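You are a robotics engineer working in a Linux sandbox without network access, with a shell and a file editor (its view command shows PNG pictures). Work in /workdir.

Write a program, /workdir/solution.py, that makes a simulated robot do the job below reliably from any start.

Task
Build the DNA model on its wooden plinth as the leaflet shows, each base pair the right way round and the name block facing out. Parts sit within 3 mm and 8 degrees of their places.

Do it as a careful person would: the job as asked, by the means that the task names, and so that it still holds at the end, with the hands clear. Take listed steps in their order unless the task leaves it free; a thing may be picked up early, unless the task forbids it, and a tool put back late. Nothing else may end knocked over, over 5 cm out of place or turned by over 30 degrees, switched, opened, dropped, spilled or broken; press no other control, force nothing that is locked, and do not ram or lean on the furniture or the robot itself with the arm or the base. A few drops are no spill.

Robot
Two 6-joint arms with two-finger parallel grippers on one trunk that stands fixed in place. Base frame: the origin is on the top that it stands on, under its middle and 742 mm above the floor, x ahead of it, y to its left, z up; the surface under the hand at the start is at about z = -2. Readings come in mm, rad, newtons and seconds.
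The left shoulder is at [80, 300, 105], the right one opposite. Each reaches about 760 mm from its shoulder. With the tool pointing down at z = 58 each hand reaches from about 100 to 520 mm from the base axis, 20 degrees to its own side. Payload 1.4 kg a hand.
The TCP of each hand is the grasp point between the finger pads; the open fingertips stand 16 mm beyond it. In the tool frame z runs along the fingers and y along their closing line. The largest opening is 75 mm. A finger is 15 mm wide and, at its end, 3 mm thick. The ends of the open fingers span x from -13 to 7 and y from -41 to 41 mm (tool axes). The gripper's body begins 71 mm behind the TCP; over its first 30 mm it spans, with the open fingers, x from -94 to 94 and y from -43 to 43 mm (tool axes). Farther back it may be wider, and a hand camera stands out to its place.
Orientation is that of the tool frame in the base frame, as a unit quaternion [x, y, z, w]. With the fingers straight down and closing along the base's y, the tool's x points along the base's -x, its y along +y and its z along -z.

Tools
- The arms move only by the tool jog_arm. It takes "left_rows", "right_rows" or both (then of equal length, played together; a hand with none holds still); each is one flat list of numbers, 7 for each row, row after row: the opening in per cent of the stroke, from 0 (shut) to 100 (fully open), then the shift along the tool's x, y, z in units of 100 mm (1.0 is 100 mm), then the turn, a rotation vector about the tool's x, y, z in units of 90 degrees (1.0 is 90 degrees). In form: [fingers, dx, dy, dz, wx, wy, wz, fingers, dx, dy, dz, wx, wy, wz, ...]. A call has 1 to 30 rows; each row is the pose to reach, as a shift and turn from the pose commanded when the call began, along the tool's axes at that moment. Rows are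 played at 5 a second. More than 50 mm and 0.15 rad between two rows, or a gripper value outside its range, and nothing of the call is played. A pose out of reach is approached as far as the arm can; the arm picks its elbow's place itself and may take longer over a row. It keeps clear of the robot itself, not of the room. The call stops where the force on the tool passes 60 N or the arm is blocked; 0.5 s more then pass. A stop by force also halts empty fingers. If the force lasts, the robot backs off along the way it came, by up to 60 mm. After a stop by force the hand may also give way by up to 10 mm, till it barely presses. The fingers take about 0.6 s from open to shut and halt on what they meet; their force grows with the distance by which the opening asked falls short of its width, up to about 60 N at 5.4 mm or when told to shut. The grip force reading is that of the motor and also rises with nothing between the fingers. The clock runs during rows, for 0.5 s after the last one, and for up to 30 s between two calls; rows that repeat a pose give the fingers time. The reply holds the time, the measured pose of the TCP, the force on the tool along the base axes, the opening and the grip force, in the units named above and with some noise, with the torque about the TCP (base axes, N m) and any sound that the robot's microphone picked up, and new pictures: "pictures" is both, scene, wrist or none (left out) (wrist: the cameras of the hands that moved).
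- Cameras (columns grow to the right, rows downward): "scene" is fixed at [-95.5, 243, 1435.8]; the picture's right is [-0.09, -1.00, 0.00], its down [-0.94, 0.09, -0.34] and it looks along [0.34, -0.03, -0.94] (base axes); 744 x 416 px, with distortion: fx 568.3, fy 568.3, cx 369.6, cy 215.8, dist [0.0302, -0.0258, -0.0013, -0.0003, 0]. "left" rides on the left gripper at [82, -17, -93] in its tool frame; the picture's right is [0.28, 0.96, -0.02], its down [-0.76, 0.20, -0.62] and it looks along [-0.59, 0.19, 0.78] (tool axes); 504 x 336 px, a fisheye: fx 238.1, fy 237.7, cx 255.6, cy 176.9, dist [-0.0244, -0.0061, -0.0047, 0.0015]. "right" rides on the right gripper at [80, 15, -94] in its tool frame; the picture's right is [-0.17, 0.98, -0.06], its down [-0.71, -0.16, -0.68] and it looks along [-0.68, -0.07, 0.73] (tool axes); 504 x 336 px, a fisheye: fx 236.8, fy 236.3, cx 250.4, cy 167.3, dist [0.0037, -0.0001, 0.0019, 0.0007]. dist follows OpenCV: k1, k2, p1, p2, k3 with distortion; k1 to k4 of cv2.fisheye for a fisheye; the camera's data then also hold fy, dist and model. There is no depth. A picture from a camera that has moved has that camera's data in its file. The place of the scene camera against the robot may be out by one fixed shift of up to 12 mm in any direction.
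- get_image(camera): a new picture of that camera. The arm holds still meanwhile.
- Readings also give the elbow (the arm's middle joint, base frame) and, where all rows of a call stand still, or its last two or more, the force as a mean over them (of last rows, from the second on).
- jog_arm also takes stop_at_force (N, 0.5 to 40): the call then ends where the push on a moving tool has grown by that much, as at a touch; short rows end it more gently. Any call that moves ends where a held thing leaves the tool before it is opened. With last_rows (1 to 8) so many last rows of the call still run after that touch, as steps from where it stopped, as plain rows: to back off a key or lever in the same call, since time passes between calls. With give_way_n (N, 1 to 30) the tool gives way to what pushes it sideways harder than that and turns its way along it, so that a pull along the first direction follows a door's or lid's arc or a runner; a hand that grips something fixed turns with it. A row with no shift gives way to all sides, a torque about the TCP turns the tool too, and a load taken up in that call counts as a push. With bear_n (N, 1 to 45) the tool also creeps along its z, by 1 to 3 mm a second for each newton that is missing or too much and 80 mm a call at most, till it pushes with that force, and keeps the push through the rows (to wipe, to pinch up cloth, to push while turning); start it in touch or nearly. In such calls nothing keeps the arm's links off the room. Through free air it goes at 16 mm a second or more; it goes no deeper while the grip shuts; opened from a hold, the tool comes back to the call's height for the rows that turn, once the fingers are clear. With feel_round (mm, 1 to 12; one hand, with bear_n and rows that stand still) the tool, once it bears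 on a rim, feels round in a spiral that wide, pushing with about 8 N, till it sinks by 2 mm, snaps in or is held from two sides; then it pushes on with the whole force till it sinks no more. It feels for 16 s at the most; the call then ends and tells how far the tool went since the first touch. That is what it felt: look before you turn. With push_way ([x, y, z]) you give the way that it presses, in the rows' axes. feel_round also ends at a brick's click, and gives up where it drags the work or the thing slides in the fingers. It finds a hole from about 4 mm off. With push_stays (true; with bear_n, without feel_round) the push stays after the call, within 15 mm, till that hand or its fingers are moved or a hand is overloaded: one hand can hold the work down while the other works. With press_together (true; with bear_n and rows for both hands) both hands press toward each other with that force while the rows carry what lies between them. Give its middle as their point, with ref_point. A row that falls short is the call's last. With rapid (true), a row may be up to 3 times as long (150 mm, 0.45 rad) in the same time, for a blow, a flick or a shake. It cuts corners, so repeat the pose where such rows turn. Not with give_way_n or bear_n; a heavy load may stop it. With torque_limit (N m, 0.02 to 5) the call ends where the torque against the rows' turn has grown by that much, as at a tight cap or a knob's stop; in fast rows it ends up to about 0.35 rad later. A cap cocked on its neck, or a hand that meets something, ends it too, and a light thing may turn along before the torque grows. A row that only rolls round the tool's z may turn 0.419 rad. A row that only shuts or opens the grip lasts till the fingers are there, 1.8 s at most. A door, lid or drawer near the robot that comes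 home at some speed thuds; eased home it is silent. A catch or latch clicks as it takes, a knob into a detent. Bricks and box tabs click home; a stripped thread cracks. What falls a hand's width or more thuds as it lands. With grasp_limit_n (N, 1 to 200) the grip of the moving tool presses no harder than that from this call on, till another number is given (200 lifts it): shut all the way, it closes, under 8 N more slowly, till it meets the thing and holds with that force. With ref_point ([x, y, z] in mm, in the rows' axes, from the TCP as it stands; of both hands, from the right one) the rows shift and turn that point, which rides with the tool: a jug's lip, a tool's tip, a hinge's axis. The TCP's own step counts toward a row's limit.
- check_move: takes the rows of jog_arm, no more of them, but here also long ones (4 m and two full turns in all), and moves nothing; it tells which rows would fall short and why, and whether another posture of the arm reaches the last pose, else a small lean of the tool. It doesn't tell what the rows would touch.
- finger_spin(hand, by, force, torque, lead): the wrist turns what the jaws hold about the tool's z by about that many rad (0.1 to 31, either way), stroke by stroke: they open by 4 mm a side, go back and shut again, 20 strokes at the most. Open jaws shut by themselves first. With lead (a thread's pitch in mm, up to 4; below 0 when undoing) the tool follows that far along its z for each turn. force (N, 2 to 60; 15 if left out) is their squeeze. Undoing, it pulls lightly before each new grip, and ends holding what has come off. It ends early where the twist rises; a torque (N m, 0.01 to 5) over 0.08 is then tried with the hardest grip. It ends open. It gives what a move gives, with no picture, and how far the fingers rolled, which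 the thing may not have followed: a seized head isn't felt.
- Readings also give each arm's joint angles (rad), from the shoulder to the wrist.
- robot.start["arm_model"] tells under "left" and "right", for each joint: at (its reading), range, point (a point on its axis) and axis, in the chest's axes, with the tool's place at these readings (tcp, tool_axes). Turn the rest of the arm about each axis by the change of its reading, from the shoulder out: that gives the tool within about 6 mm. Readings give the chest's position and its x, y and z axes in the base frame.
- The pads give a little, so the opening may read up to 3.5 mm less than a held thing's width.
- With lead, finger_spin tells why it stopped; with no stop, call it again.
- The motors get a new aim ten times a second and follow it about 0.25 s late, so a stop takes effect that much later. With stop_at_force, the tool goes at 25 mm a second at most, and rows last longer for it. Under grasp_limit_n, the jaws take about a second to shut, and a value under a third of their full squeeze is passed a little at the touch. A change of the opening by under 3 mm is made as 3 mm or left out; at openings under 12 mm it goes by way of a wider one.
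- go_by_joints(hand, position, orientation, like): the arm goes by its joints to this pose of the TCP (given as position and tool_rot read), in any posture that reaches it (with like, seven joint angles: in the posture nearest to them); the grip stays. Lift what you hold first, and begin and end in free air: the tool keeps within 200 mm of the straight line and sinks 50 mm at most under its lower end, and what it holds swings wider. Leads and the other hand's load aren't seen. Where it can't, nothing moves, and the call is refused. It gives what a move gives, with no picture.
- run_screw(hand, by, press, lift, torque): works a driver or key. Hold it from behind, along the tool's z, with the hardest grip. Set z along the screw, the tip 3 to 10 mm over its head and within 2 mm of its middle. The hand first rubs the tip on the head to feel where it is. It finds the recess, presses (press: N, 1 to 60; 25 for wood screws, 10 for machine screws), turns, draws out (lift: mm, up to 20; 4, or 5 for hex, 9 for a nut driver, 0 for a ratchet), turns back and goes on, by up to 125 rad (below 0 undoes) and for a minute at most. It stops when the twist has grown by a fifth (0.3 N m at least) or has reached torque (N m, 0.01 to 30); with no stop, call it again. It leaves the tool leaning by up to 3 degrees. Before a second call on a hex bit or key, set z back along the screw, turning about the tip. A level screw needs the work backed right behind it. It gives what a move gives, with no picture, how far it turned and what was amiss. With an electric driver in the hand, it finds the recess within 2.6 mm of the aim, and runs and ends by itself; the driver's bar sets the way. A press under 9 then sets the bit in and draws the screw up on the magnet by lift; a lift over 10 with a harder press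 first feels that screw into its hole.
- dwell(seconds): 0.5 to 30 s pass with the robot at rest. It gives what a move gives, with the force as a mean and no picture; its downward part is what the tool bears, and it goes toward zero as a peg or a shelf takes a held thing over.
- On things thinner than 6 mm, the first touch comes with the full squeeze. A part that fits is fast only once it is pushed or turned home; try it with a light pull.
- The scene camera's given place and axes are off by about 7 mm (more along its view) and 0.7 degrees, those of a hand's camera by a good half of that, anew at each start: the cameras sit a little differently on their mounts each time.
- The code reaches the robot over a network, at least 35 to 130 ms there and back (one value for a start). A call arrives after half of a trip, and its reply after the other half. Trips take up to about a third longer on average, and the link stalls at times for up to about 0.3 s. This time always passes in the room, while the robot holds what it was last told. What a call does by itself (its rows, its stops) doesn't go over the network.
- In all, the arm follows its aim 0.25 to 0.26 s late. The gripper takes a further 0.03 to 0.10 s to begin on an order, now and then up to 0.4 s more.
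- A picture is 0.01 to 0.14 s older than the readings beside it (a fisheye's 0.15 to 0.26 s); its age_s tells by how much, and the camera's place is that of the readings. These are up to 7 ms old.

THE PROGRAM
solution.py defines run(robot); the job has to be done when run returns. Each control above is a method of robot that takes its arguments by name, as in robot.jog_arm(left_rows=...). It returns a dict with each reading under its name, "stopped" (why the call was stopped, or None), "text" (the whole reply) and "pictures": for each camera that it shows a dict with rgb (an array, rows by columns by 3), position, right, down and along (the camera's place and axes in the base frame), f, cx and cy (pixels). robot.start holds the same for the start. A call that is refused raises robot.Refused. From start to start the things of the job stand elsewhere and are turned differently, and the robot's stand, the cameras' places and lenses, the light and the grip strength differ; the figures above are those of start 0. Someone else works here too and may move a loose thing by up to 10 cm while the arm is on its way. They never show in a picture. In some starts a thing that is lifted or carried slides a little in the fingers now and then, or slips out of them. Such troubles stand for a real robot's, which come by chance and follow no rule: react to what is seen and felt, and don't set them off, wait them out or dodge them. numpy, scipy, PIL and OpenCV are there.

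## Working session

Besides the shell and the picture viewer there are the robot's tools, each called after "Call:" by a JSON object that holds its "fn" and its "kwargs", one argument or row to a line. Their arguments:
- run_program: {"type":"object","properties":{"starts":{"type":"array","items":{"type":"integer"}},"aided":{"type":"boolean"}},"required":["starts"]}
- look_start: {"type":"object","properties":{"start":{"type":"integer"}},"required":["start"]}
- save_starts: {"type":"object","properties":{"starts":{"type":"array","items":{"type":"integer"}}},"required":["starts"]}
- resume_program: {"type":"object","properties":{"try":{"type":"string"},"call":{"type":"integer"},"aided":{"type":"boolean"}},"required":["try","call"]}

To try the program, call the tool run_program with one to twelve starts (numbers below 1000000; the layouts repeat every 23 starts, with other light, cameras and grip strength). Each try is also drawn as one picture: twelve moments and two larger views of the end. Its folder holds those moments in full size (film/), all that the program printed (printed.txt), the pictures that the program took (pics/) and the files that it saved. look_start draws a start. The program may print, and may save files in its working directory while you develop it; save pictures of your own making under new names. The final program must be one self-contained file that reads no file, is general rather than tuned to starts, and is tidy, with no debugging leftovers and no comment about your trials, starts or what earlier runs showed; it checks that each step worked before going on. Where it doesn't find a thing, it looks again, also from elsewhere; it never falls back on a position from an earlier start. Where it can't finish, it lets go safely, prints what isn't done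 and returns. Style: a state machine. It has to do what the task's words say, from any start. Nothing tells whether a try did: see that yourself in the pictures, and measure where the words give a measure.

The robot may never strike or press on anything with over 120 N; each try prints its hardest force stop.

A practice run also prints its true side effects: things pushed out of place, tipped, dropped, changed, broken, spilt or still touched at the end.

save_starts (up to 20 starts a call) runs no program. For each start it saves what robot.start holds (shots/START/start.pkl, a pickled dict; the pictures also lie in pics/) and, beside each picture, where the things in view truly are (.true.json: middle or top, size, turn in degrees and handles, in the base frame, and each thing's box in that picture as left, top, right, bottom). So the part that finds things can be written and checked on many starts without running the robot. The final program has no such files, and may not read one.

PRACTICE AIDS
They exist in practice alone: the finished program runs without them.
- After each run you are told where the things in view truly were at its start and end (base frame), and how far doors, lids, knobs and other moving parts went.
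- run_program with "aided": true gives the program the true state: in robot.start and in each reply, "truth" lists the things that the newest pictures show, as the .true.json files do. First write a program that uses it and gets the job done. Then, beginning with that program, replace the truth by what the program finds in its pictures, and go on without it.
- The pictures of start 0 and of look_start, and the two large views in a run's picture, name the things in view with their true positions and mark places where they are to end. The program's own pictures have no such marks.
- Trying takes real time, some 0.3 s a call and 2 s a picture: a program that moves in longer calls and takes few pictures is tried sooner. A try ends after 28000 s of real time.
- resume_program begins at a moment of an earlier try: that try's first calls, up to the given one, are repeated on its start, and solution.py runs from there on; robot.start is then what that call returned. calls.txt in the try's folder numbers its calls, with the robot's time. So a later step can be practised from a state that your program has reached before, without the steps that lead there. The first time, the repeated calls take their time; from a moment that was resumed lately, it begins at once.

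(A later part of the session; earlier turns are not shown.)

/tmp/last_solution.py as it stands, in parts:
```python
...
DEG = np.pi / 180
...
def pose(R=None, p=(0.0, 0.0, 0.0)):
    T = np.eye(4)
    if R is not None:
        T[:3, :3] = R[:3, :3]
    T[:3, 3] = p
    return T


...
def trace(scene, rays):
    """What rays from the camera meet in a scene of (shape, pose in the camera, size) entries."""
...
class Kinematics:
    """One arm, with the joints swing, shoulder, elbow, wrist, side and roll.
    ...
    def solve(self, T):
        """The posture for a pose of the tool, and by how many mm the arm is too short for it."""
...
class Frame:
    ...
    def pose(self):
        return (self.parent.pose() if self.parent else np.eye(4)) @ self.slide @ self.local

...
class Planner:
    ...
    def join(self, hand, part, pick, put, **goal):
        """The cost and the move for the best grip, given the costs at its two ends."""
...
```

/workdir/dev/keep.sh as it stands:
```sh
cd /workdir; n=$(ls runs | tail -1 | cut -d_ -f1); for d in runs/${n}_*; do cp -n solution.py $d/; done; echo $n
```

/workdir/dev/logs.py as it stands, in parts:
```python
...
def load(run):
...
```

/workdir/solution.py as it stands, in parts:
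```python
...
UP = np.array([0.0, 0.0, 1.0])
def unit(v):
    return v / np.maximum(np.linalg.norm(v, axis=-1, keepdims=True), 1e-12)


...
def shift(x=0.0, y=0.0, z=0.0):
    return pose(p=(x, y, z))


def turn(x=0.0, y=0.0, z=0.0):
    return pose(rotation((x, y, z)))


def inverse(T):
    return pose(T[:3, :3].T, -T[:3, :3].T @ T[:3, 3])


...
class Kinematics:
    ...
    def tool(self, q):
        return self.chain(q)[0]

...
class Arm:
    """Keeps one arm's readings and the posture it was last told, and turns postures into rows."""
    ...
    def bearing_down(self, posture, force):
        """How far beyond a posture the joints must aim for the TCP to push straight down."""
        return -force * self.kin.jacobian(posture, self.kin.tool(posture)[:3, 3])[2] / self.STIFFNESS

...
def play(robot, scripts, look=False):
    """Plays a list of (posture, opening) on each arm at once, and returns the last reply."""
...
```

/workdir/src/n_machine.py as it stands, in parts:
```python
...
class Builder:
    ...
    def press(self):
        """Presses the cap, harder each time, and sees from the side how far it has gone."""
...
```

Call:
{"fn": "run_program", "kwargs": {
  "starts": [314,327,51,74],
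  "aided": true
}}

```text
start 314: the program ran to its end; ended at 849 s after 401 calls; force stops 0; side effects: none; picture: runs/054_start314/film.png
truly, at the start (base frame, mm): model plinth middle [244.0, 171.0, 16.0], turned -86.0 degrees; name block middle [386.0, -198.0, 0.0], turned 15.0 degrees; backbone rung middle [96.0, 444.0, 3.0], turned 3.0 degrees; green and red base pair middle [233.0, 23.0, -6.0], turned -169.0 degrees; backbone rung middle [279.0, 381.0, 3.0], turned -23.0 degrees; green and red base pair middle [248.0, -158.0, -6.0], turned 27.0 degrees; backbone rung middle [402.0, 666.0, 3.0], turned -122.0 degrees; yellow and blue base pair middle [366.0, -124.0, -6.0], turned -175.0 degrees; backbone rung middle [183.0, 588.0, 3.0], turned 119.0 degrees; yellow and blue base pair middle [381.0, 34.0, -6.0], turned -16.0 degrees; backbone rung middle [389.0, 145.0, 3.0], turned -61.0 degrees; yellow and blue base pair middle [332.0, 3.0, -6.0], turned 175.0 degrees; backbone rung middle [411.0, 337.0, 3.0], turned -114.0 degrees; green and red base pair middle [148.0, -46.0, -6.0], turned -3.0 degrees; backbone rung middle [516.0, 434.0, 3.0], turned 17.0 degrees; green and red base pair middle [376.0, -37.0, -6.0], turned 10.0 degrees
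truly, at the end (base frame, mm): model plinth middle [244.0, 171.0, 16.0], turned -86.0 degrees; name block middle [193.0, 167.0, 20.0], turned -86.0 degrees; backbone rung middle [245.0, 171.0, 101.0], turned -178.0 degrees; green and red base pair middle [244.0, 171.0, 48.0], turned -106.0 degrees; backbone rung middle [244.0, 171.0, 65.0], turned -70.0 degrees; green and red base pair middle [245.0, 171.0, 156.0], turned 111.0 degrees; backbone rung middle [245.0, 172.0, 172.0], turned 146.0 degrees; yellow and blue base pair middle [245.0, 171.0, 102.0], turned 2.0 degrees; backbone rung middle [245.0, 171.0, 119.0], turned 38.0 degrees; yellow and blue base pair middle [244.0, 171.0, 84.0], turned -34.0 degrees; backbone rung middle [244.0, 171.0, 47.0], turned -106.0 degrees; yellow and blue base pair middle [245.0, 171.0, 120.0], turned -142.0 degrees; backbone rung middle [245.0, 171.0, 83.0], turned 146.0 degrees; green and red base pair middle [245.0, 171.0, 138.0], turned -106.0 degrees; backbone rung middle [245.0, 172.0, 154.0], turned -69.0 degrees; green and red base pair middle [245.0, 172.0, 174.0], turned 146.0 degrees
24 moves 1 setbacks; The model is built.

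start 327: the program ran to its end; ended at 856 s after 402 calls; force stops 0; side effects: none; picture: runs/054_start327/film.png
truly, at the start (base frame, mm): model plinth middle [222.0, -231.0, 19.0], turned -94.0 degrees; name block middle [320.0, -634.0, 3.0], turned -146.0 degrees; backbone rung middle [333.0, -90.0, 6.0], turned 179.0 degrees; green and red base pair middle [218.0, -478.0, -2.0], turned 4.0 degrees; backbone rung middle [133.0, 183.0, 6.0], turned 61.0 degrees; green and red base pair middle [399.0, -439.0, -2.0], turned 175.0 degrees; backbone rung middle [224.0, 80.0, 6.0], turned 0.0 degrees; yellow and blue base pair middle [204.0, -339.0, -2.0], turned -21.0 degrees; backbone rung middle [54.0, -166.0, 6.0], turned -5.0 degrees; yellow and blue base pair middle [374.0, -494.0, -2.0], turned -45.0 degrees; backbone rung middle [424.0, -230.0, 6.0], turned 154.0 degrees; yellow and blue base pair middle [325.0, -344.0, -2.0], turned 159.0 degrees; backbone rung middle [507.0, -46.0, 6.0], turned -24.0 degrees; green and red base pair middle [433.0, -326.0, -2.0], turned 4.0 degrees; backbone rung middle [497.0, 115.0, 6.0], turned -23.0 degrees; green and red base pair middle [342.0, -396.0, -2.0], turned -7.0 degrees
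truly, at the end (base frame, mm): model plinth middle [222.0, -231.0, 19.0], turned -94.0 degrees; name block middle [172.0, -228.0, 23.0], turned -94.0 degrees; backbone rung middle [222.0, -231.0, 50.0], turned -114.0 degrees; green and red base pair middle [223.0, -231.0, 174.0], turned 138.0 degrees; backbone rung middle [223.0, -231.0, 155.0], turned -78.0 degrees; green and red base pair middle [222.0, -231.0, 51.0], turned -114.0 degrees; backbone rung middle [222.0, -231.0, 85.0], turned -42.0 degrees; yellow and blue base pair middle [222.0, -231.0, 86.0], turned -42.0 degrees; backbone rung middle [223.0, -231.0, 138.0], turned 66.0 degrees; yellow and blue base pair middle [222.0, -231.0, 104.0], turned -6.0 degrees; backbone rung middle [222.0, -231.0, 67.0], turned 102.0 degrees; yellow and blue base pair middle [222.0, -231.0, 121.0], turned -150.0 degrees; backbone rung middle [222.0, -231.0, 120.0], turned 30.0 degrees; green and red base pair middle [223.0, -231.0, 156.0], turned 102.0 degrees; backbone rung middle [223.0, -231.0, 173.0], turned -42.0 degrees; green and red base pair middle [222.0, -231.0, 69.0], turned 102.0 degrees
25 moves 1 setbacks; The model is built.

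start 51: the program ran to its end; ended at 793 s after 386 calls; force stops 0; side effects: none; picture: runs/054_start51/film.png
truly, at the start (base frame, mm): model plinth middle [222.0, -231.0, 19.0], turned -94.0 degrees; name block middle [320.0, -634.0, 3.0], turned -146.0 degrees; backbone rung middle [333.0, -90.0, 6.0], turned 179.0 degrees; green and red base pair middle [218.0, -478.0, -2.0], turned 4.0 degrees; backbone rung middle [133.0, 183.0, 6.0], turned 61.0 degrees; green and red base pair middle [399.0, -439.0, -2.0], turned 175.0 degrees; backbone rung middle [224.0, 80.0, 6.0], turned 0.0 degrees; yellow and blue base pair middle [204.0, -339.0, -2.0], turned -21.0 degrees; backbone rung middle [54.0, -166.0, 6.0], turned -5.0 degrees; yellow and blue base pair middle [374.0, -494.0, -2.0], turned -45.0 degrees; backbone rung middle [424.0, -230.0, 6.0], turned 154.0 degrees; yellow and blue base pair middle [325.0, -344.0, -2.0], turned 159.0 degrees; backbone rung middle [507.0, -46.0, 6.0], turned -24.0 degrees; green and red base pair middle [433.0, -326.0, -2.0], turned 4.0 degrees; backbone rung middle [497.0, 115.0, 6.0], turned -23.0 degrees; green and red base pair middle [342.0, -396.0, -2.0], turned -7.0 degrees
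truly, at the end (base frame, mm): model plinth middle [222.0, -231.0, 19.0], turned -94.0 degrees; name block middle [172.0, -227.0, 23.0], turned -94.0 degrees; backbone rung middle [222.0, -231.0, 50.0], turned -114.0 degrees; green and red base pair middle [222.0, -231.0, 174.0], turned 136.0 degrees; backbone rung middle [222.0, -231.0, 155.0], turned -79.0 degrees; green and red base pair middle [222.0, -231.0, 51.0], turned -114.0 degrees; backbone rung middle [222.0, -231.0, 85.0], turned -42.0 degrees; yellow and blue base pair middle [222.0, -231.0, 86.0], turned -43.0 degrees; backbone rung middle [222.0, -231.0, 138.0], turned 65.0 degrees; yellow and blue base pair middle [221.0, -231.0, 104.0], turned -6.0 degrees; backbone rung middle [222.0, -231.0, 67.0], turned 102.0 degrees; yellow and blue base pair middle [222.0, -231.0, 121.0], turned -151.0 degrees; backbone rung middle [222.0, -231.0, 120.0], turned 29.0 degrees; green and red base pair middle [222.0, -231.0, 69.0], turned 102.0 degrees; backbone rung middle [222.0, -231.0, 173.0], turned -44.0 degrees; green and red base pair middle [221.0, -231.0, 156.0], turned 101.0 degrees
25 moves 1 setbacks; The model is built.

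start 74: the program ran to its end; ended at 793 s after 382 calls; force stops 0; side effects: none; picture: runs/054_start74/film.png
truly, at the start (base frame, mm): model plinth middle [222.0, -231.0, 19.0], turned -94.0 degrees; name block middle [320.0, -634.0, 3.0], turned -146.0 degrees; backbone rung middle [333.0, -90.0, 6.0], turned 179.0 degrees; green and red base pair middle [218.0, -478.0, -2.0], turned 4.0 degrees; backbone rung middle [133.0, 183.0, 6.0], turned 61.0 degrees; green and red base pair middle [399.0, -439.0, -2.0], turned 175.0 degrees; backbone rung middle [224.0, 80.0, 6.0], turned 0.0 degrees; yellow and blue base pair middle [204.0, -339.0, -2.0], turned -21.0 degrees; backbone rung middle [54.0, -166.0, 6.0], turned -5.0 degrees; yellow and blue base pair middle [374.0, -494.0, -2.0], turned -45.0 degrees; backbone rung middle [424.0, -230.0, 6.0], turned 154.0 degrees; yellow and blue base pair middle [325.0, -344.0, -2.0], turned 159.0 degrees; backbone rung middle [507.0, -46.0, 6.0], turned -24.0 degrees; green and red base pair middle [433.0, -326.0, -2.0], turned 4.0 degrees; backbone rung middle [497.0, 115.0, 6.0], turned -23.0 degrees; green and red base pair middle [342.0, -396.0, -2.0], turned -7.0 degrees
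truly, at the end (base frame, mm): model plinth middle [222.0, -231.0, 19.0], turned -94.0 degrees; name block middle [172.0, -227.0, 23.0], turned -94.0 degrees; backbone rung middle [222.0, -231.0, 67.0], turned 102.0 degrees; green and red base pair middle [222.0, -231.0, 174.0], turned 137.0 degrees; backbone rung middle [222.0, -231.0, 155.0], turned -78.0 degrees; green and red base pair middle [222.0, -231.0, 51.0], turned -114.0 degrees; backbone rung middle [222.0, -231.0, 85.0], turned -42.0 degrees; yellow and blue base pair middle [222.0, -231.0, 86.0], turned -42.0 degrees; backbone rung middle [222.0, -231.0, 120.0], turned 30.0 degrees; yellow and blue base pair middle [222.0, -231.0, 104.0], turned -6.0 degrees; backbone rung middle [222.0, -231.0, 50.0], turned -114.0 degrees; yellow and blue base pair middle [222.0, -231.0, 121.0], turned -150.0 degrees; backbone rung middle [222.0, -231.0, 138.0], turned -114.0 degrees; green and red base pair middle [222.0, -231.0, 157.0], turned 102.0 degrees; backbone rung middle [222.0, -231.0, 173.0], turned -43.0 degrees; green and red base pair middle [222.0, -231.0, 69.0], turned 101.0 degrees
26 moves 1 setbacks; The model is built.
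```

```bash
cd /workdir && sh dev/keep.sh; for s in 314 327 51 74; do echo == $s; grep -B2 -A1 "Setback" runs/054_start$s/trace.txt | cut -c1-150; sed -n '/\] thumb [0-9]/,$p' runs/054_start$s/trace.txt | cut -c1-150; done
```

```text
054
== 314
  [42] ADD A-T pair [237. -62.  -9.] 0.04 
  [42] LOSE A-T pair [222. -10.  17.] 1 
Setback: the A-T pair is not where it was
  [42] SEARCH [] 
  [385] thumb 60 -19.54 
  [390] thumb on [ 1.28 -0.5  -1.11] [0.9 0.7 5.4] 
  [391] PEAK 26.00 [ 1.6 -0.9 23.4] [-0.8  0.9 -9.1] [0.0, 0.04, 0.1, 0.16, -0.22, 0.1] 
  [393] insert -0.06 F [ 0.2 -0.5 -1. ] q 0.98/61 0.92/91
  [399] inspect [146, 34, 38, 3, 47, 15, 46, 30, 43, 28, 11, 23, 49, 24, 49, 63, 65, 39, 57, 69, 33] 
The model is built.
== 327
STOPPED 333 stopped in row 15 (right hand): the held thing left the tool; the commanded pose is now the measured one
  TEXT 333 heard: thud
Setback: the arm was stopped: stopped in row 15 (right hand): the held thing left the tool; the commanded pose is now the measured one
  [333] LOSE cap [ 408. -180.  197.] 66 
  [384] thumb 46 -15.44 
  [391] thumb on [ 0.17  0.98 -1.62] [ 0.7 -1.   3.7] 
  [392] PEAK 26.00 [-0.3  1.9 23.1] [  1.7  -2.7 -13.3] [0.0, 0.14, 0.11, 0.18, -0.18, 0.09] 
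  [394] insert -0.24 F [ 0.   0.2 -0.3] q 1.00/73 0.93/110
  [400] inspect [73, 0, 26, 6, 28, 6, 33, 11, 34, 0, 29, 23, 34, 27, 38, 27, 51, 35, 65, 103, 55] 
The model is built.
== 51
The leaflet's strand is ATGGCTAAC.
  [15] LOSE name block [ 312. -620.   -5.] 0 
Setback: the name block is not where it was
  [15] SEARCH ['name block'] 
  [368] thumb 46 -15.81 
  [375] thumb on [-0.55 -0.3  -1.14] [ 2.9 -1.6  4.2] 
  [376] PEAK 26.00 [-0.3  1.9 23.2] [ 1.5 -1.  -9.8] [-0.0, 0.16, 0.09, 0.2, -0.19, 0.1] 
  [378] insert 0.13 F [-1.6  0.5 -0.1] q 0.99/69 0.78/126
  [384] inspect [85, 17, 35, 8, 29, 3, 21, 10, 40, 34, 56, 45, 51, 20, 43, 24, 45, 32, 78, 88, 39] 
The model is built.
== 74
  [28] ADD rung [ 255. -117.   -5.] 0.04 
  [28] LOSE rung [334. -90.  -5.] 12 
Setback: the rung is not where it was
  [30] direct cost 0.94 ideal 0.08 
  [366] thumb 46 -16.12 
  [373] thumb on [ 0.5   0.63 -2.07] [-1.3  0.3  4. ] 
  [374] PEAK 26.00 [ 0.2 -0.4 29.7] [  0.4  -1.8 -14.7] [0.0, 0.16, 0.09, 0.2, -0.19, 0.1] 
  [376] insert 0.21 F [-3.3  3.4 -1.3] q 1.00/77 0.92/147
  [380] inspect [198, 30, 26, 13, 31, 18, 46, 30, 56, 45, 51, 34, 40, 28, 33, 31, 41, 5, 74, 64, 31] 
The model is built.
```

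```bash
cd /workdir; grep -n "CAP" src/c_kit.py; cat > /tmp/t10.py <<'E'
exec(open('/workdir/dev/cur.py').read())
import re
R=[]
for d in sorted(glob.glob('runs/0[2-5]*_start*/trace.txt')):
    run=d.split('/')[1]; txt=open(d).read(); ms=list(re.finditer(r'\[(\d+)\] thumb on \[(.*?)\]',txt))
    if not ms or run<'027' or run.startswith('030'): continue
    L=pickle.load(open(f'runs/{run}/log.pkl','rb'))
    hs=[float(x) for x in re.findall(r'insert (\S+) F',txt[ms[0].start():])]
    i=int(ms[0].group(1)); n,k,o=L[i]; s='left' if 'left_rows' in k else 'right'; kin=Kinematics(L[0][2],s)
    T=pose(Rotation.from_quat(o[s+'_tool_rot']).as_matrix(),o[s+'_position']); q=kin.solve(T)[0]
    yaw=None
    for n,k,o in L[:i][::-1]:
        t=[x for x in (o.get('truth') or []) if 'plinth' in x['name']] if isinstance(o,dict) else []
        if t: yaw=t[0]['yaw']; break
    if yaw is None: continue
    rel=(np.arctan2(T[1,2],T[0,2])/DEG-(yaw-20+36*9)+90)%180-90
    R.append((int(run.split('start')[1])%23,run,s[0],int(np.sign(q[4])),rel,np.arcsin(-T[2,2])/DEG,np.arcsin(T[2,0])/DEG,len(ms),hs[0]))
pickle.dump(R,open('/tmp/press.pkl','wb'))
for lay in range(23):
    print(lay,' | '.join(f'{r[2]}{r[3]:+d} {r[4]:.0f} p{r[5]:.0f} r{r[6]:.0f} n{r[7]}' for r in R if r[0]==lay))
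E
python /tmp/t10.py
```

```text
9:CAP_MIDDLE = 11.0
11:CAP_LIES = np.vstack([about(0, np.array([0, np.pi])), about(2, np.arange(0, 360, 30) * DEG) @ about(0, np.pi / 2)])
84:CAP = Kind("cap", Shape([(lathe((14.6, 0), (14.6, 15.8), (11.9, 20.5), (6, 23.6)), BLACK)]), (0.1, 180),
85:           [(BLACK, (0, 0, CAP_MIDDLE), 350, 1300)], dict.fromkeys(range(0, 360, 30), 29.2), 4.0,
89:KINDS = (PLINTH, RUNG, PAIR_AT, PAIR_GC, CAP, BLOCK)
115:    return steps + [Step("cap", CAP, rung.place @ shift(z=RISE), 2.3, rung, snug=4.7)]
0 l+1 -76 p10 r3 n1 | l+1 -76 p10 r3 n1 | l+1 -77 p10 r3 n1 | l+1 -77 p10 r3 n1
1 l+1 -77 p12 r-6 n1 | l+1 -77 p12 r-5 n1 | l+1 -77 p12 r-5 n1 | l+1 -77 p12 r-5 n1 | l+1 -77 p12 r-4 n1 | l+1 -77 p12 r-5 n1 | l+1 -77 p11 r-5 n1
2 r+1 -85 p11 r0 n1 | r-1 8 p10 r5 n1 | r+1 -85 p11 r0 n1 | r+1 -85 p11 r0 n1 | r+1 -86 p11 r0 n1 | r+1 -85 p12 r-0 n1
3 r-1 26 p8 r-4 n3 | r-1 27 p8 r-5 n1 | r-1 26 p8 r-5 n3
4 r-1 34 p10 r-2 n1 | r-1 34 p10 r-2 n1 | r-1 34 p10 r-2 n1 | r-1 34 p10 r-1 n1
5 r-1 9 p11 r2 n3 | l+1 31 p11 r5 n1 | l+1 31 p11 r5 n1 | l+1 26 p11 r5 n1 | l+1 27 p11 r5 n1 | l+1 26 p11 r5 n1
6 l+1 -76 p10 r-1 n1 | l+1 -77 p10 r-1 n1 | l+1 -76 p10 r-1 n1 | l+1 -76 p10 r-2 n1
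7 r-1 23 p10 r0 n2 | r-1 23 p10 r1 n1 | r-1 23 p10 r0 n1
8 l-1 82 p9 r-6 n2 | l+1 35 p9 r-2 n1 | l+1 34 p9 r-2 n1 | l-1 82 p9 r-6 n1
9 l+1 -77 p10 r-3 n1 | l+1 -77 p10 r-3 n1 | l+1 -78 p10 r-3 n1 | l+1 -77 p10 r-3 n1
10 r-1 30 p10 r-1 n1 | r-1 9 p11 r-1 n1 | r-1 9 p10 r-2 n1 | r-1 10 p11 r-1 n2
11 r-1 19 p11 r3 n1
12 r-1 55 p9 r-0 n1 | r-1 55 p9 r-0 n1
13 l+1 76 p10 r-2 n1 | l+1 76 p10 r-2 n1
14 l+1 -84 p9 r2 n1 | l+1 -84 p9 r2 n1 | l+1 -84 p9 r2 n1
15 l+1 72 p12 r2 n2 | l+1 72 p12 r2 n1 | l+1 72 p12 r2 n5 | l+1 82 p12 r2 n1
16 l+1 -73 p10 r1 n1 | l+1 -73 p11 r1 n1 | l+1 -73 p10 r1 n1 | l+1 -73 p11 r1 n1 | l+1 -73 p10 r1 n1
17 l+1 81 p11 r-7 n1 | l+1 81 p11 r-7 n1 | l+1 81 p11 r-6 n1
18 r-1 42 p12 r-4 n1 | r-1 42 p11 r-4 n1 | r-1 42 p12 r-4 n2
19 r-1 79 p10 r0 n1 | l+1 -79 p10 r1 n1 | l+1 -79 p10 r0 n1
20 r-1 33 p10 r2 n1 | r-1 33 p10 r2 n3 | r-1 33 p10 r2 n2
21 l+1 -88 p10 r-0 n2 | l+1 -88 p10 r-0 n1 | l+1 -88 p10 r-0 n1 | l+1 -88 p10 r0 n1 | l+1 -88 p10 r0 n1
22 l-1 12 p12 r-2 n1 | l-1 13 p12 r-2 n1 | l-1 12 p12 r-2 n1 | l-1 8 p12 r-2 n2 | l-1 13 p12 r-1 n2 | l-1 13 p12 r-2 n3
```

```bash
cd /workdir && cat > dev/probe_press.py <<'E'

def run(robot):
    np.set_printoptions(precision=2,suppress=True,linewidth=200)
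    arm=Arm(robot,'left'); aim=arm.aim=np.array([0.1873125549097702, -0.5198207768869584, 2.2020486962362646, 0.8302629118373126, 1.2545092468701948, -0.6976301067010434]); arm.opening=0.0; arm.in_step=True
    read=arm.read; T0=arm.tool; C=shift(-3,5*np.sign(-T0[2,1]),3); print(T0)
    def P(f,x=0,z=0):
        q=arm.kin.solve(T0@C@turn(x=x*DEG,z=z*DEG)@inverse(C))[0]
        return aim+q-read+arm.bearing_down(q,f-4),0.0
    last=np.array([4,0,0.])
    for goal in [(26,0,0),(26,6,0),(26,0,0),(26,-6,0),(26,0,0),(26,0,7),(26,0,0),(26,0,-7),(26,0,0),(4,0,0)]:
        r=play(robot,{arm:[P(*g) for g in np.linspace(last,goal,8)[1:]]}); last=np.array(goal)
        print(goal,arm.force,(arm.tool@C)[:3,3],r['left_torque'],r['stopped'])
        if r['stopped']: break
    T=arm.kin.tool(P(0)[0])
    play(robot,{arm:[(arm.kin.solve(shift(z=z)@T)[0],0.0) for z in (0,7,14,20,20)]},True)
E
cat src/*.py dev/probe_press.py > solution.py
```

```text
(no output)
```

Call:
{"fn": "resume_program", "kwargs": {
  "try": "052_start314",
  "call": 397,
  "aided": true
}}

```text
start 314: the program ran to its end; ended at 876 s after 11 calls; force stops 0; side effects: none; picture: runs/055_start314/film.png
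truly, at the start (base frame, mm): model plinth middle [244.0, 171.0, 16.0], turned -86.0 degrees; name block middle [386.0, -198.0, 0.0], turned 15.0 degrees; backbone rung middle [96.0, 444.0, 3.0], turned 3.0 degrees; green and red base pair middle [233.0, 23.0, -6.0], turned -169.0 degrees; backbone rung middle [279.0, 381.0, 3.0], turned -23.0 degrees; green and red base pair middle [248.0, -158.0, -6.0], turned 27.0 degrees; backbone rung middle [402.0, 666.0, 3.0], turned -122.0 degrees; yellow and blue base pair middle [366.0, -124.0, -6.0], turned -175.0 degrees; backbone rung middle [183.0, 588.0, 3.0], turned 119.0 degrees; yellow and blue base pair middle [381.0, 34.0, -6.0], turned -16.0 degrees; backbone rung middle [389.0, 145.0, 3.0], turned -61.0 degrees; yellow and blue base pair middle [332.0, 3.0, -6.0], turned 175.0 degrees; backbone rung middle [411.0, 337.0, 3.0], turned -114.0 degrees; green and red base pair middle [148.0, -46.0, -6.0], turned -3.0 degrees; backbone rung middle [516.0, 434.0, 3.0], turned 17.0 degrees; green and red base pair middle [376.0, -37.0, -6.0], turned 10.0 degrees
truly, at the end (base frame, mm): model plinth middle [244.0, 171.0, 16.0], turned -86.0 degrees; name block middle [193.0, 167.0, 20.0], turned -86.0 degrees; backbone rung middle [245.0, 172.0, 154.0], turned 112.0 degrees; green and red base pair middle [245.0, 171.0, 48.0], turned -105.0 degrees; backbone rung middle [245.0, 171.0, 65.0], turned -69.0 degrees; green and red base pair middle [245.0, 172.0, 156.0], turned 112.0 degrees; backbone rung middle [245.0, 172.0, 172.0], turned 148.0 degrees; yellow and blue base pair middle [245.0, 171.0, 102.0], turned 3.0 degrees; backbone rung middle [245.0, 172.0, 119.0], turned 39.0 degrees; yellow and blue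 base pair middle [245.0, 172.0, 84.0], turned -33.0 degrees; backbone rung middle [245.0, 171.0, 47.0], turned -105.0 degrees; yellow and blue base pair middle [245.0, 172.0, 120.0], turned -141.0 degrees; backbone rung middle [245.0, 171.0, 83.0], turned 147.0 degrees; green and red base pair middle [245.0, 172.0, 138.0], turned -105.0 degrees; backbone rung middle [245.0, 172.0, 136.0], turned -105.0 degrees; green and red base pair middle [245.0, 172.0, 174.0], turned 148.0 degrees
[[ -0.94  -0.1    0.34 256.1 ]
 [ -0.35   0.18  -0.92 165.4 ]
 [  0.03  -0.98  -0.21 220.2 ]
 [  0.     0.     0.     1.  ]]
(26, 0, 0) [ 0.2 -1.8 25.2] [259.72 165.59 208.13] [-0.02, -0.01, -0.01] None
(26, 6, 0) [ 1.   0.2 25.3] [264.69 165.39 209.33] [0.05, -0.03, 0.11] None
(26, 0, 0) [-0.2 -1.8 23.4] [259.85 165.97 208.95] [-0.02, -0.05, 0.01] None
(26, -6, 0) [-0.1 -0.8 24.1] [258.81 165.08 209.48] [-0.01, -0.04, 0.0] None
(26, 0, 0) [ 2.   1.3 23.9] [260.42 165.13 208.23] [-0.03, -0.02, -0.01] None
(26, 0, 7) [ 0.8 -1.3 25.3] [259.47 165.   208.37] [0.03, -0.03, 0.06] None
(26, 0, 0) [ 0.6 -1.9 24.4] [260.75 165.36 208.2 ] [0.07, -0.07, 0.02] None
(26, 0, -7) [-1.2  0.2 23.7] [261.3  165.61 208.38] [0.01, -0.09, -0.03] None
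(26, 0, 0) [ 1.6  0.2 25.1] [260.91 166.11 208.12] [0.07, 0.01, 0.05] None
(4, 0, 0) [-1.6 -1.4  3.3] [260.02 164.56 214.41] [0.0, -0.01, 0.05] None
```

```bash
cd /workdir; cat > dev/probe_press.py <<'E'

def run(robot):
    np.set_printoptions(precision=1,suppress=True,linewidth=200)
    arm=Arm(robot,'left'); aim=arm.aim=np.array([0.1873125549097702, -0.5198207768869584, 2.2020486962362646, 0.8302629118373126, 1.2545092468701948, -0.6976301067010434]); arm.opening=0.0; arm.in_step=True
    read=arm.read; T0=arm.tool; C=shift(-3,5*np.sign(-T0[2,1]),3)
    fwd=unit(T0[:3,2]*(1,1,0)); side=T0[:3,0]*(1,1,0)
    def P(f,a=0,s=0,up=0):
        q=arm.kin.solve(shift(*a*fwd+s*side+up*UP)@T0)[0]
        return aim+q-read+arm.bearing_down(q,f-4),0.0
    last=np.array([4,0,0,0.])
    def go(*goals,n=5):
        nonlocal last; S=[]
        for goal in goals: S+=[P(*g) for g in np.linspace(last,goal,n+1)[1:]]; last=np.array(goal)
        return play(robot,{arm:S})
    for a,s in [(-6,0),(-11,0),(-15,0),(-8,-7),(-8,9),(6,0),(0,0)]:
        go((0,*last[1:3],5),(0,a,s,5),(4,a,s,0),n=3); z0=(arm.tool@C)[:3,3]
        go((28,a,s,0),n=8); z1=(arm.tool@C)[:3,3]; f=arm.force
        r=go((4,a,s,0),n=8)
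        print(a,s,z0,z1,(arm.tool@C)[:3,3],f,r['stopped'])
        if r['stopped']: break
    go((0,0,0,20)); play(robot,{arm:[P(0,0,0,20)]},True)
E
cat src/*.py dev/probe_press.py > solution.py
```

```text
(no output)
```

Call:
{"fn": "resume_program", "kwargs": {
  "try": "052_start314",
  "call": 397,
  "aided": true
}}

```text
start 314: the program ran to its end; ended at 904 s after 23 calls; force stops 0; side effects: none; picture: runs/056_start314/film.png
truly, at the start (base frame, mm): model plinth middle [244.0, 171.0, 16.0], turned -86.0 degrees; name block middle [386.0, -198.0, 0.0], turned 15.0 degrees; backbone rung middle [96.0, 444.0, 3.0], turned 3.0 degrees; green and red base pair middle [233.0, 23.0, -6.0], turned -169.0 degrees; backbone rung middle [279.0, 381.0, 3.0], turned -23.0 degrees; green and red base pair middle [248.0, -158.0, -6.0], turned 27.0 degrees; backbone rung middle [402.0, 666.0, 3.0], turned -122.0 degrees; yellow and blue base pair middle [366.0, -124.0, -6.0], turned -175.0 degrees; backbone rung middle [183.0, 588.0, 3.0], turned 119.0 degrees; yellow and blue base pair middle [381.0, 34.0, -6.0], turned -16.0 degrees; backbone rung middle [389.0, 145.0, 3.0], turned -61.0 degrees; yellow and blue base pair middle [332.0, 3.0, -6.0], turned 175.0 degrees; backbone rung middle [411.0, 337.0, 3.0], turned -114.0 degrees; green and red base pair middle [148.0, -46.0, -6.0], turned -3.0 degrees; backbone rung middle [516.0, 434.0, 3.0], turned 17.0 degrees; green and red base pair middle [376.0, -37.0, -6.0], turned 10.0 degrees
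truly, at the end (base frame, mm): model plinth middle [244.0, 171.0, 16.0], turned -86.0 degrees; name block middle [193.0, 167.0, 20.0], turned -86.0 degrees; backbone rung middle [245.0, 172.0, 154.0], turned 113.0 degrees; green and red base pair middle [245.0, 171.0, 48.0], turned -105.0 degrees; backbone rung middle [244.0, 171.0, 65.0], turned -68.0 degrees; green and red base pair middle [245.0, 171.0, 156.0], turned 114.0 degrees; backbone rung middle [245.0, 172.0, 172.0], turned 150.0 degrees; yellow and blue base pair middle [245.0, 171.0, 102.0], turned 4.0 degrees; backbone rung middle [245.0, 172.0, 119.0], turned 40.0 degrees; yellow and blue base pair middle [245.0, 171.0, 84.0], turned -32.0 degrees; backbone rung middle [245.0, 171.0, 47.0], turned -105.0 degrees; yellow and blue base pair middle [245.0, 171.0, 120.0], turned -140.0 degrees; backbone rung middle [245.0, 171.0, 83.0], turned 148.0 degrees; green and red base pair middle [245.0, 172.0, 138.0], turned -103.0 degrees; backbone rung middle [245.0, 172.0, 136.0], turned -103.0 degrees; green and red base pair middle [245.0, 172.0, 174.0], turned 150.0 degrees
-6 0 [257.8 170.6 214.6] [257.4 170.9 208. ] [255.7 170.6 214.8] [ 1.2  0.6 26.6] None
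-11 0 [255.3 174.3 215. ] [255.5 175.8 208.3] [253.7 174.  214.7] [ 1.5  0.4 26.1] None
-15 0 [252.4 177.7 215.3] [251.4 178.7 208.6] [251.4 178.4 214.8] [-0.7 -0.7 24.2] None
-8 -7 [262.7 174.1 214.2] [261.  174.8 207.7] [260.6 175.  214.2] [ 2.   1.1 26.1] None
-8 9 [248.4 169.5 214.5] [248.7 170.4 203.5] [246.9 169.6 210.1] [-2.1  0.8 23.2] None
6 0 [264.  160.3 209.3] [264.9 161.7 203.1] [263.3 160.4 209.6] [-0.4 -0.5 26.9] None
0 0 [260.7 165.3 209.5] [261.  166.5 203.1] [259.1 165.8 209.7] [ 0.5 -0.1 25.1] None
```

```bash
cd /workdir; sed -i 's/for a,s in \[.*\]:/for a,s in [(6,0),(0,-4),(0,4),(-8,4),(0,8),(6,12),(-8,9)]:/' dev/probe_press.py; cat src/*.py dev/probe_press.py > solution.py
```

```text
(no output)
```

Call:
{"fn": "resume_program", "kwargs": {
  "try": "052_start314",
  "call": 397,
  "aided": true
}}

```text
start 314: the program ran to its end; ended at 905 s after 23 calls; force stops 0; side effects: none; picture: runs/057_start314/film.png
truly, at the start (base frame, mm): model plinth middle [244.0, 171.0, 16.0], turned -86.0 degrees; name block middle [386.0, -198.0, 0.0], turned 15.0 degrees; backbone rung middle [96.0, 444.0, 3.0], turned 3.0 degrees; green and red base pair middle [233.0, 23.0, -6.0], turned -169.0 degrees; backbone rung middle [279.0, 381.0, 3.0], turned -23.0 degrees; green and red base pair middle [248.0, -158.0, -6.0], turned 27.0 degrees; backbone rung middle [402.0, 666.0, 3.0], turned -122.0 degrees; yellow and blue base pair middle [366.0, -124.0, -6.0], turned -175.0 degrees; backbone rung middle [183.0, 588.0, 3.0], turned 119.0 degrees; yellow and blue base pair middle [381.0, 34.0, -6.0], turned -16.0 degrees; backbone rung middle [389.0, 145.0, 3.0], turned -61.0 degrees; yellow and blue base pair middle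 [332.0, 3.0, -6.0], turned 175.0 degrees; backbone rung middle [411.0, 337.0, 3.0], turned -114.0 degrees; green and red base pair middle [148.0, -46.0, -6.0], turned -3.0 degrees; backbone rung middle [516.0, 434.0, 3.0], turned 17.0 degrees; green and red base pair middle [376.0, -37.0, -6.0], turned 10.0 degrees
truly, at the end (base frame, mm): model plinth middle [244.0, 171.0, 16.0], turned -86.0 degrees; name block middle [193.0, 167.0, 20.0], turned -86.0 degrees; backbone rung middle [245.0, 171.0, 154.0], turned 112.0 degrees; green and red base pair middle [245.0, 171.0, 48.0], turned -105.0 degrees; backbone rung middle [245.0, 171.0, 65.0], turned -69.0 degrees; green and red base pair middle [245.0, 171.0, 156.0], turned 113.0 degrees; backbone rung middle [245.0, 171.0, 172.0], turned 149.0 degrees; yellow and blue base pair middle [245.0, 171.0, 102.0], turned 3.0 degrees; backbone rung middle [245.0, 171.0, 119.0], turned 40.0 degrees; yellow and blue base pair middle [245.0, 171.0, 84.0], turned -32.0 degrees; backbone rung middle [245.0, 171.0, 47.0], turned -105.0 degrees; yellow and blue base pair middle [245.0, 171.0, 120.0], turned -140.0 degrees; backbone rung middle [245.0, 171.0, 83.0], turned 147.0 degrees; green and red base pair middle [245.0, 171.0, 138.0], turned -104.0 degrees; backbone rung middle [245.0, 172.0, 136.0], turned -104.0 degrees; green and red base pair middle [245.0, 171.0, 174.0], turned 150.0 degrees
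6 0 [263.8 160.2 214.1] [264.4 160.6 207.9] [263.4 160.  214.7] [ 1.5  1.1 27.4] None
0 -4 [264.3 165.6 214.4] [263.9 167.5 208.1] [261.4 165.6 214.3] [ 2.2  0.5 26.7] None
0 4 [256.8 163.7 214.3] [257.5 164.6 208.1] [255.8 163.  213.9] [-1.3 -1.1 24.3] None
-8 4 [252.  169.7 214.5] [252.1 170.2 208.3] [251.5 170.4 214.7] [ 0.5  0.  25.5] None
0 8 [253.8 162.6 214.3] [254.5 163.5 208. ] [252.7 162.6 214.6] [-0.6 -0.2 26.1] None
6 12 [252.8 155.6 214.1] [256.1 156.8 207.5] [252.6 155.2 213.9] [-1.1 -0.5 25.7] None
-8 9 [248.4 169.3 214.6] [248.1 169.8 203.3] [246.1 169.1 209.9] [-0.6  0.8 23.6] None
```

```bash
cd /workdir; sed -i 's/for a,s in \[.*\]:/for a,s in [(-5,-11),(-5,-14),(-17,0),(-19,0),(-8,7),(-8,9),(-8,12)]:/' dev/probe_press.py; cat src/*.py dev/probe_press.py > solution.py
```

```text
(no output)
```

Call:
{"fn": "resume_program", "kwargs": {
  "try": "052_start314",
  "call": 397,
  "aided": true
}}

```text
start 314: the program ran to its end; ended at 904 s after 23 calls; force stops 0; side effects: none; picture: runs/058_start314/film.png
truly, at the start (base frame, mm): model plinth middle [244.0, 171.0, 16.0], turned -86.0 degrees; name block middle [386.0, -198.0, 0.0], turned 15.0 degrees; backbone rung middle [96.0, 444.0, 3.0], turned 3.0 degrees; green and red base pair middle [233.0, 23.0, -6.0], turned -169.0 degrees; backbone rung middle [279.0, 381.0, 3.0], turned -23.0 degrees; green and red base pair middle [248.0, -158.0, -6.0], turned 27.0 degrees; backbone rung middle [402.0, 666.0, 3.0], turned -122.0 degrees; yellow and blue base pair middle [366.0, -124.0, -6.0], turned -175.0 degrees; backbone rung middle [183.0, 588.0, 3.0], turned 119.0 degrees; yellow and blue base pair middle [381.0, 34.0, -6.0], turned -16.0 degrees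; backbone rung middle [389.0, 145.0, 3.0], turned -61.0 degrees; yellow and blue base pair middle [332.0, 3.0, -6.0], turned 175.0 degrees; backbone rung middle [411.0, 337.0, 3.0], turned -114.0 degrees; green and red base pair middle [148.0, -46.0, -6.0], turned -3.0 degrees; backbone rung middle [516.0, 434.0, 3.0], turned 17.0 degrees; green and red base pair middle [376.0, -37.0, -6.0], turned 10.0 degrees
truly, at the end (base frame, mm): model plinth middle [244.0, 171.0, 16.0], turned -86.0 degrees; name block middle [193.0, 167.0, 20.0], turned -86.0 degrees; backbone rung middle [245.0, 172.0, 154.0], turned 113.0 degrees; green and red base pair middle [245.0, 171.0, 48.0], turned -105.0 degrees; backbone rung middle [244.0, 171.0, 65.0], turned -68.0 degrees; green and red base pair middle [245.0, 171.0, 156.0], turned 113.0 degrees; backbone rung middle [245.0, 172.0, 172.0], turned 150.0 degrees; yellow and blue base pair middle [245.0, 171.0, 102.0], turned 4.0 degrees; backbone rung middle [245.0, 171.0, 119.0], turned 40.0 degrees; yellow and blue base pair middle [245.0, 171.0, 84.0], turned -32.0 degrees; backbone rung middle [245.0, 171.0, 47.0], turned -105.0 degrees; yellow and blue base pair middle [245.0, 171.0, 120.0], turned -140.0 degrees; backbone rung middle [245.0, 171.0, 83.0], turned 148.0 degrees; green and red base pair middle [245.0, 172.0, 138.0], turned -103.0 degrees; backbone rung middle [245.0, 172.0, 136.0], turned -103.0 degrees; green and red base pair middle [245.0, 171.0, 174.0], turned 150.0 degrees
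-5 -11 [267.6 173.3 214.3] [265.9 173.1 207.4] [266.5 173.5 214.2] [ 1.6  0.3 25.7] None
-5 -14 [270.7 174.4 213.2] [270.9 175.8 206.3] [268.5 174.  212.8] [ 4.   1.2 26.7] None
-17 0 [251.6 178.8 215.1] [251.1 180.6 209.3] [249.7 180.2 214.9] [-0.8 -1.4 23.4] None
-19 0 [250.6 181.3 215.7] [250.2 181.9 208.8] [249.2 182.4 211.4] [ 1.   1.4 26.5] None
-8 7 [250.9 170.7 209.9] [249.5 171.5 203.2] [250.4 170.4 210. ] [-1.3 -0.9 23.5] None
-8 9 [248.9 169.9 209.9] [247.7 170.2 203.5] [248.5 169.6 210. ] [-0.3 -0.3 24.2] None
-8 12 [247.  169.1 210. ] [246.4 169.6 203.4] [246.3 168.9 209.8] [-0.2  1.1 25.3] None
```

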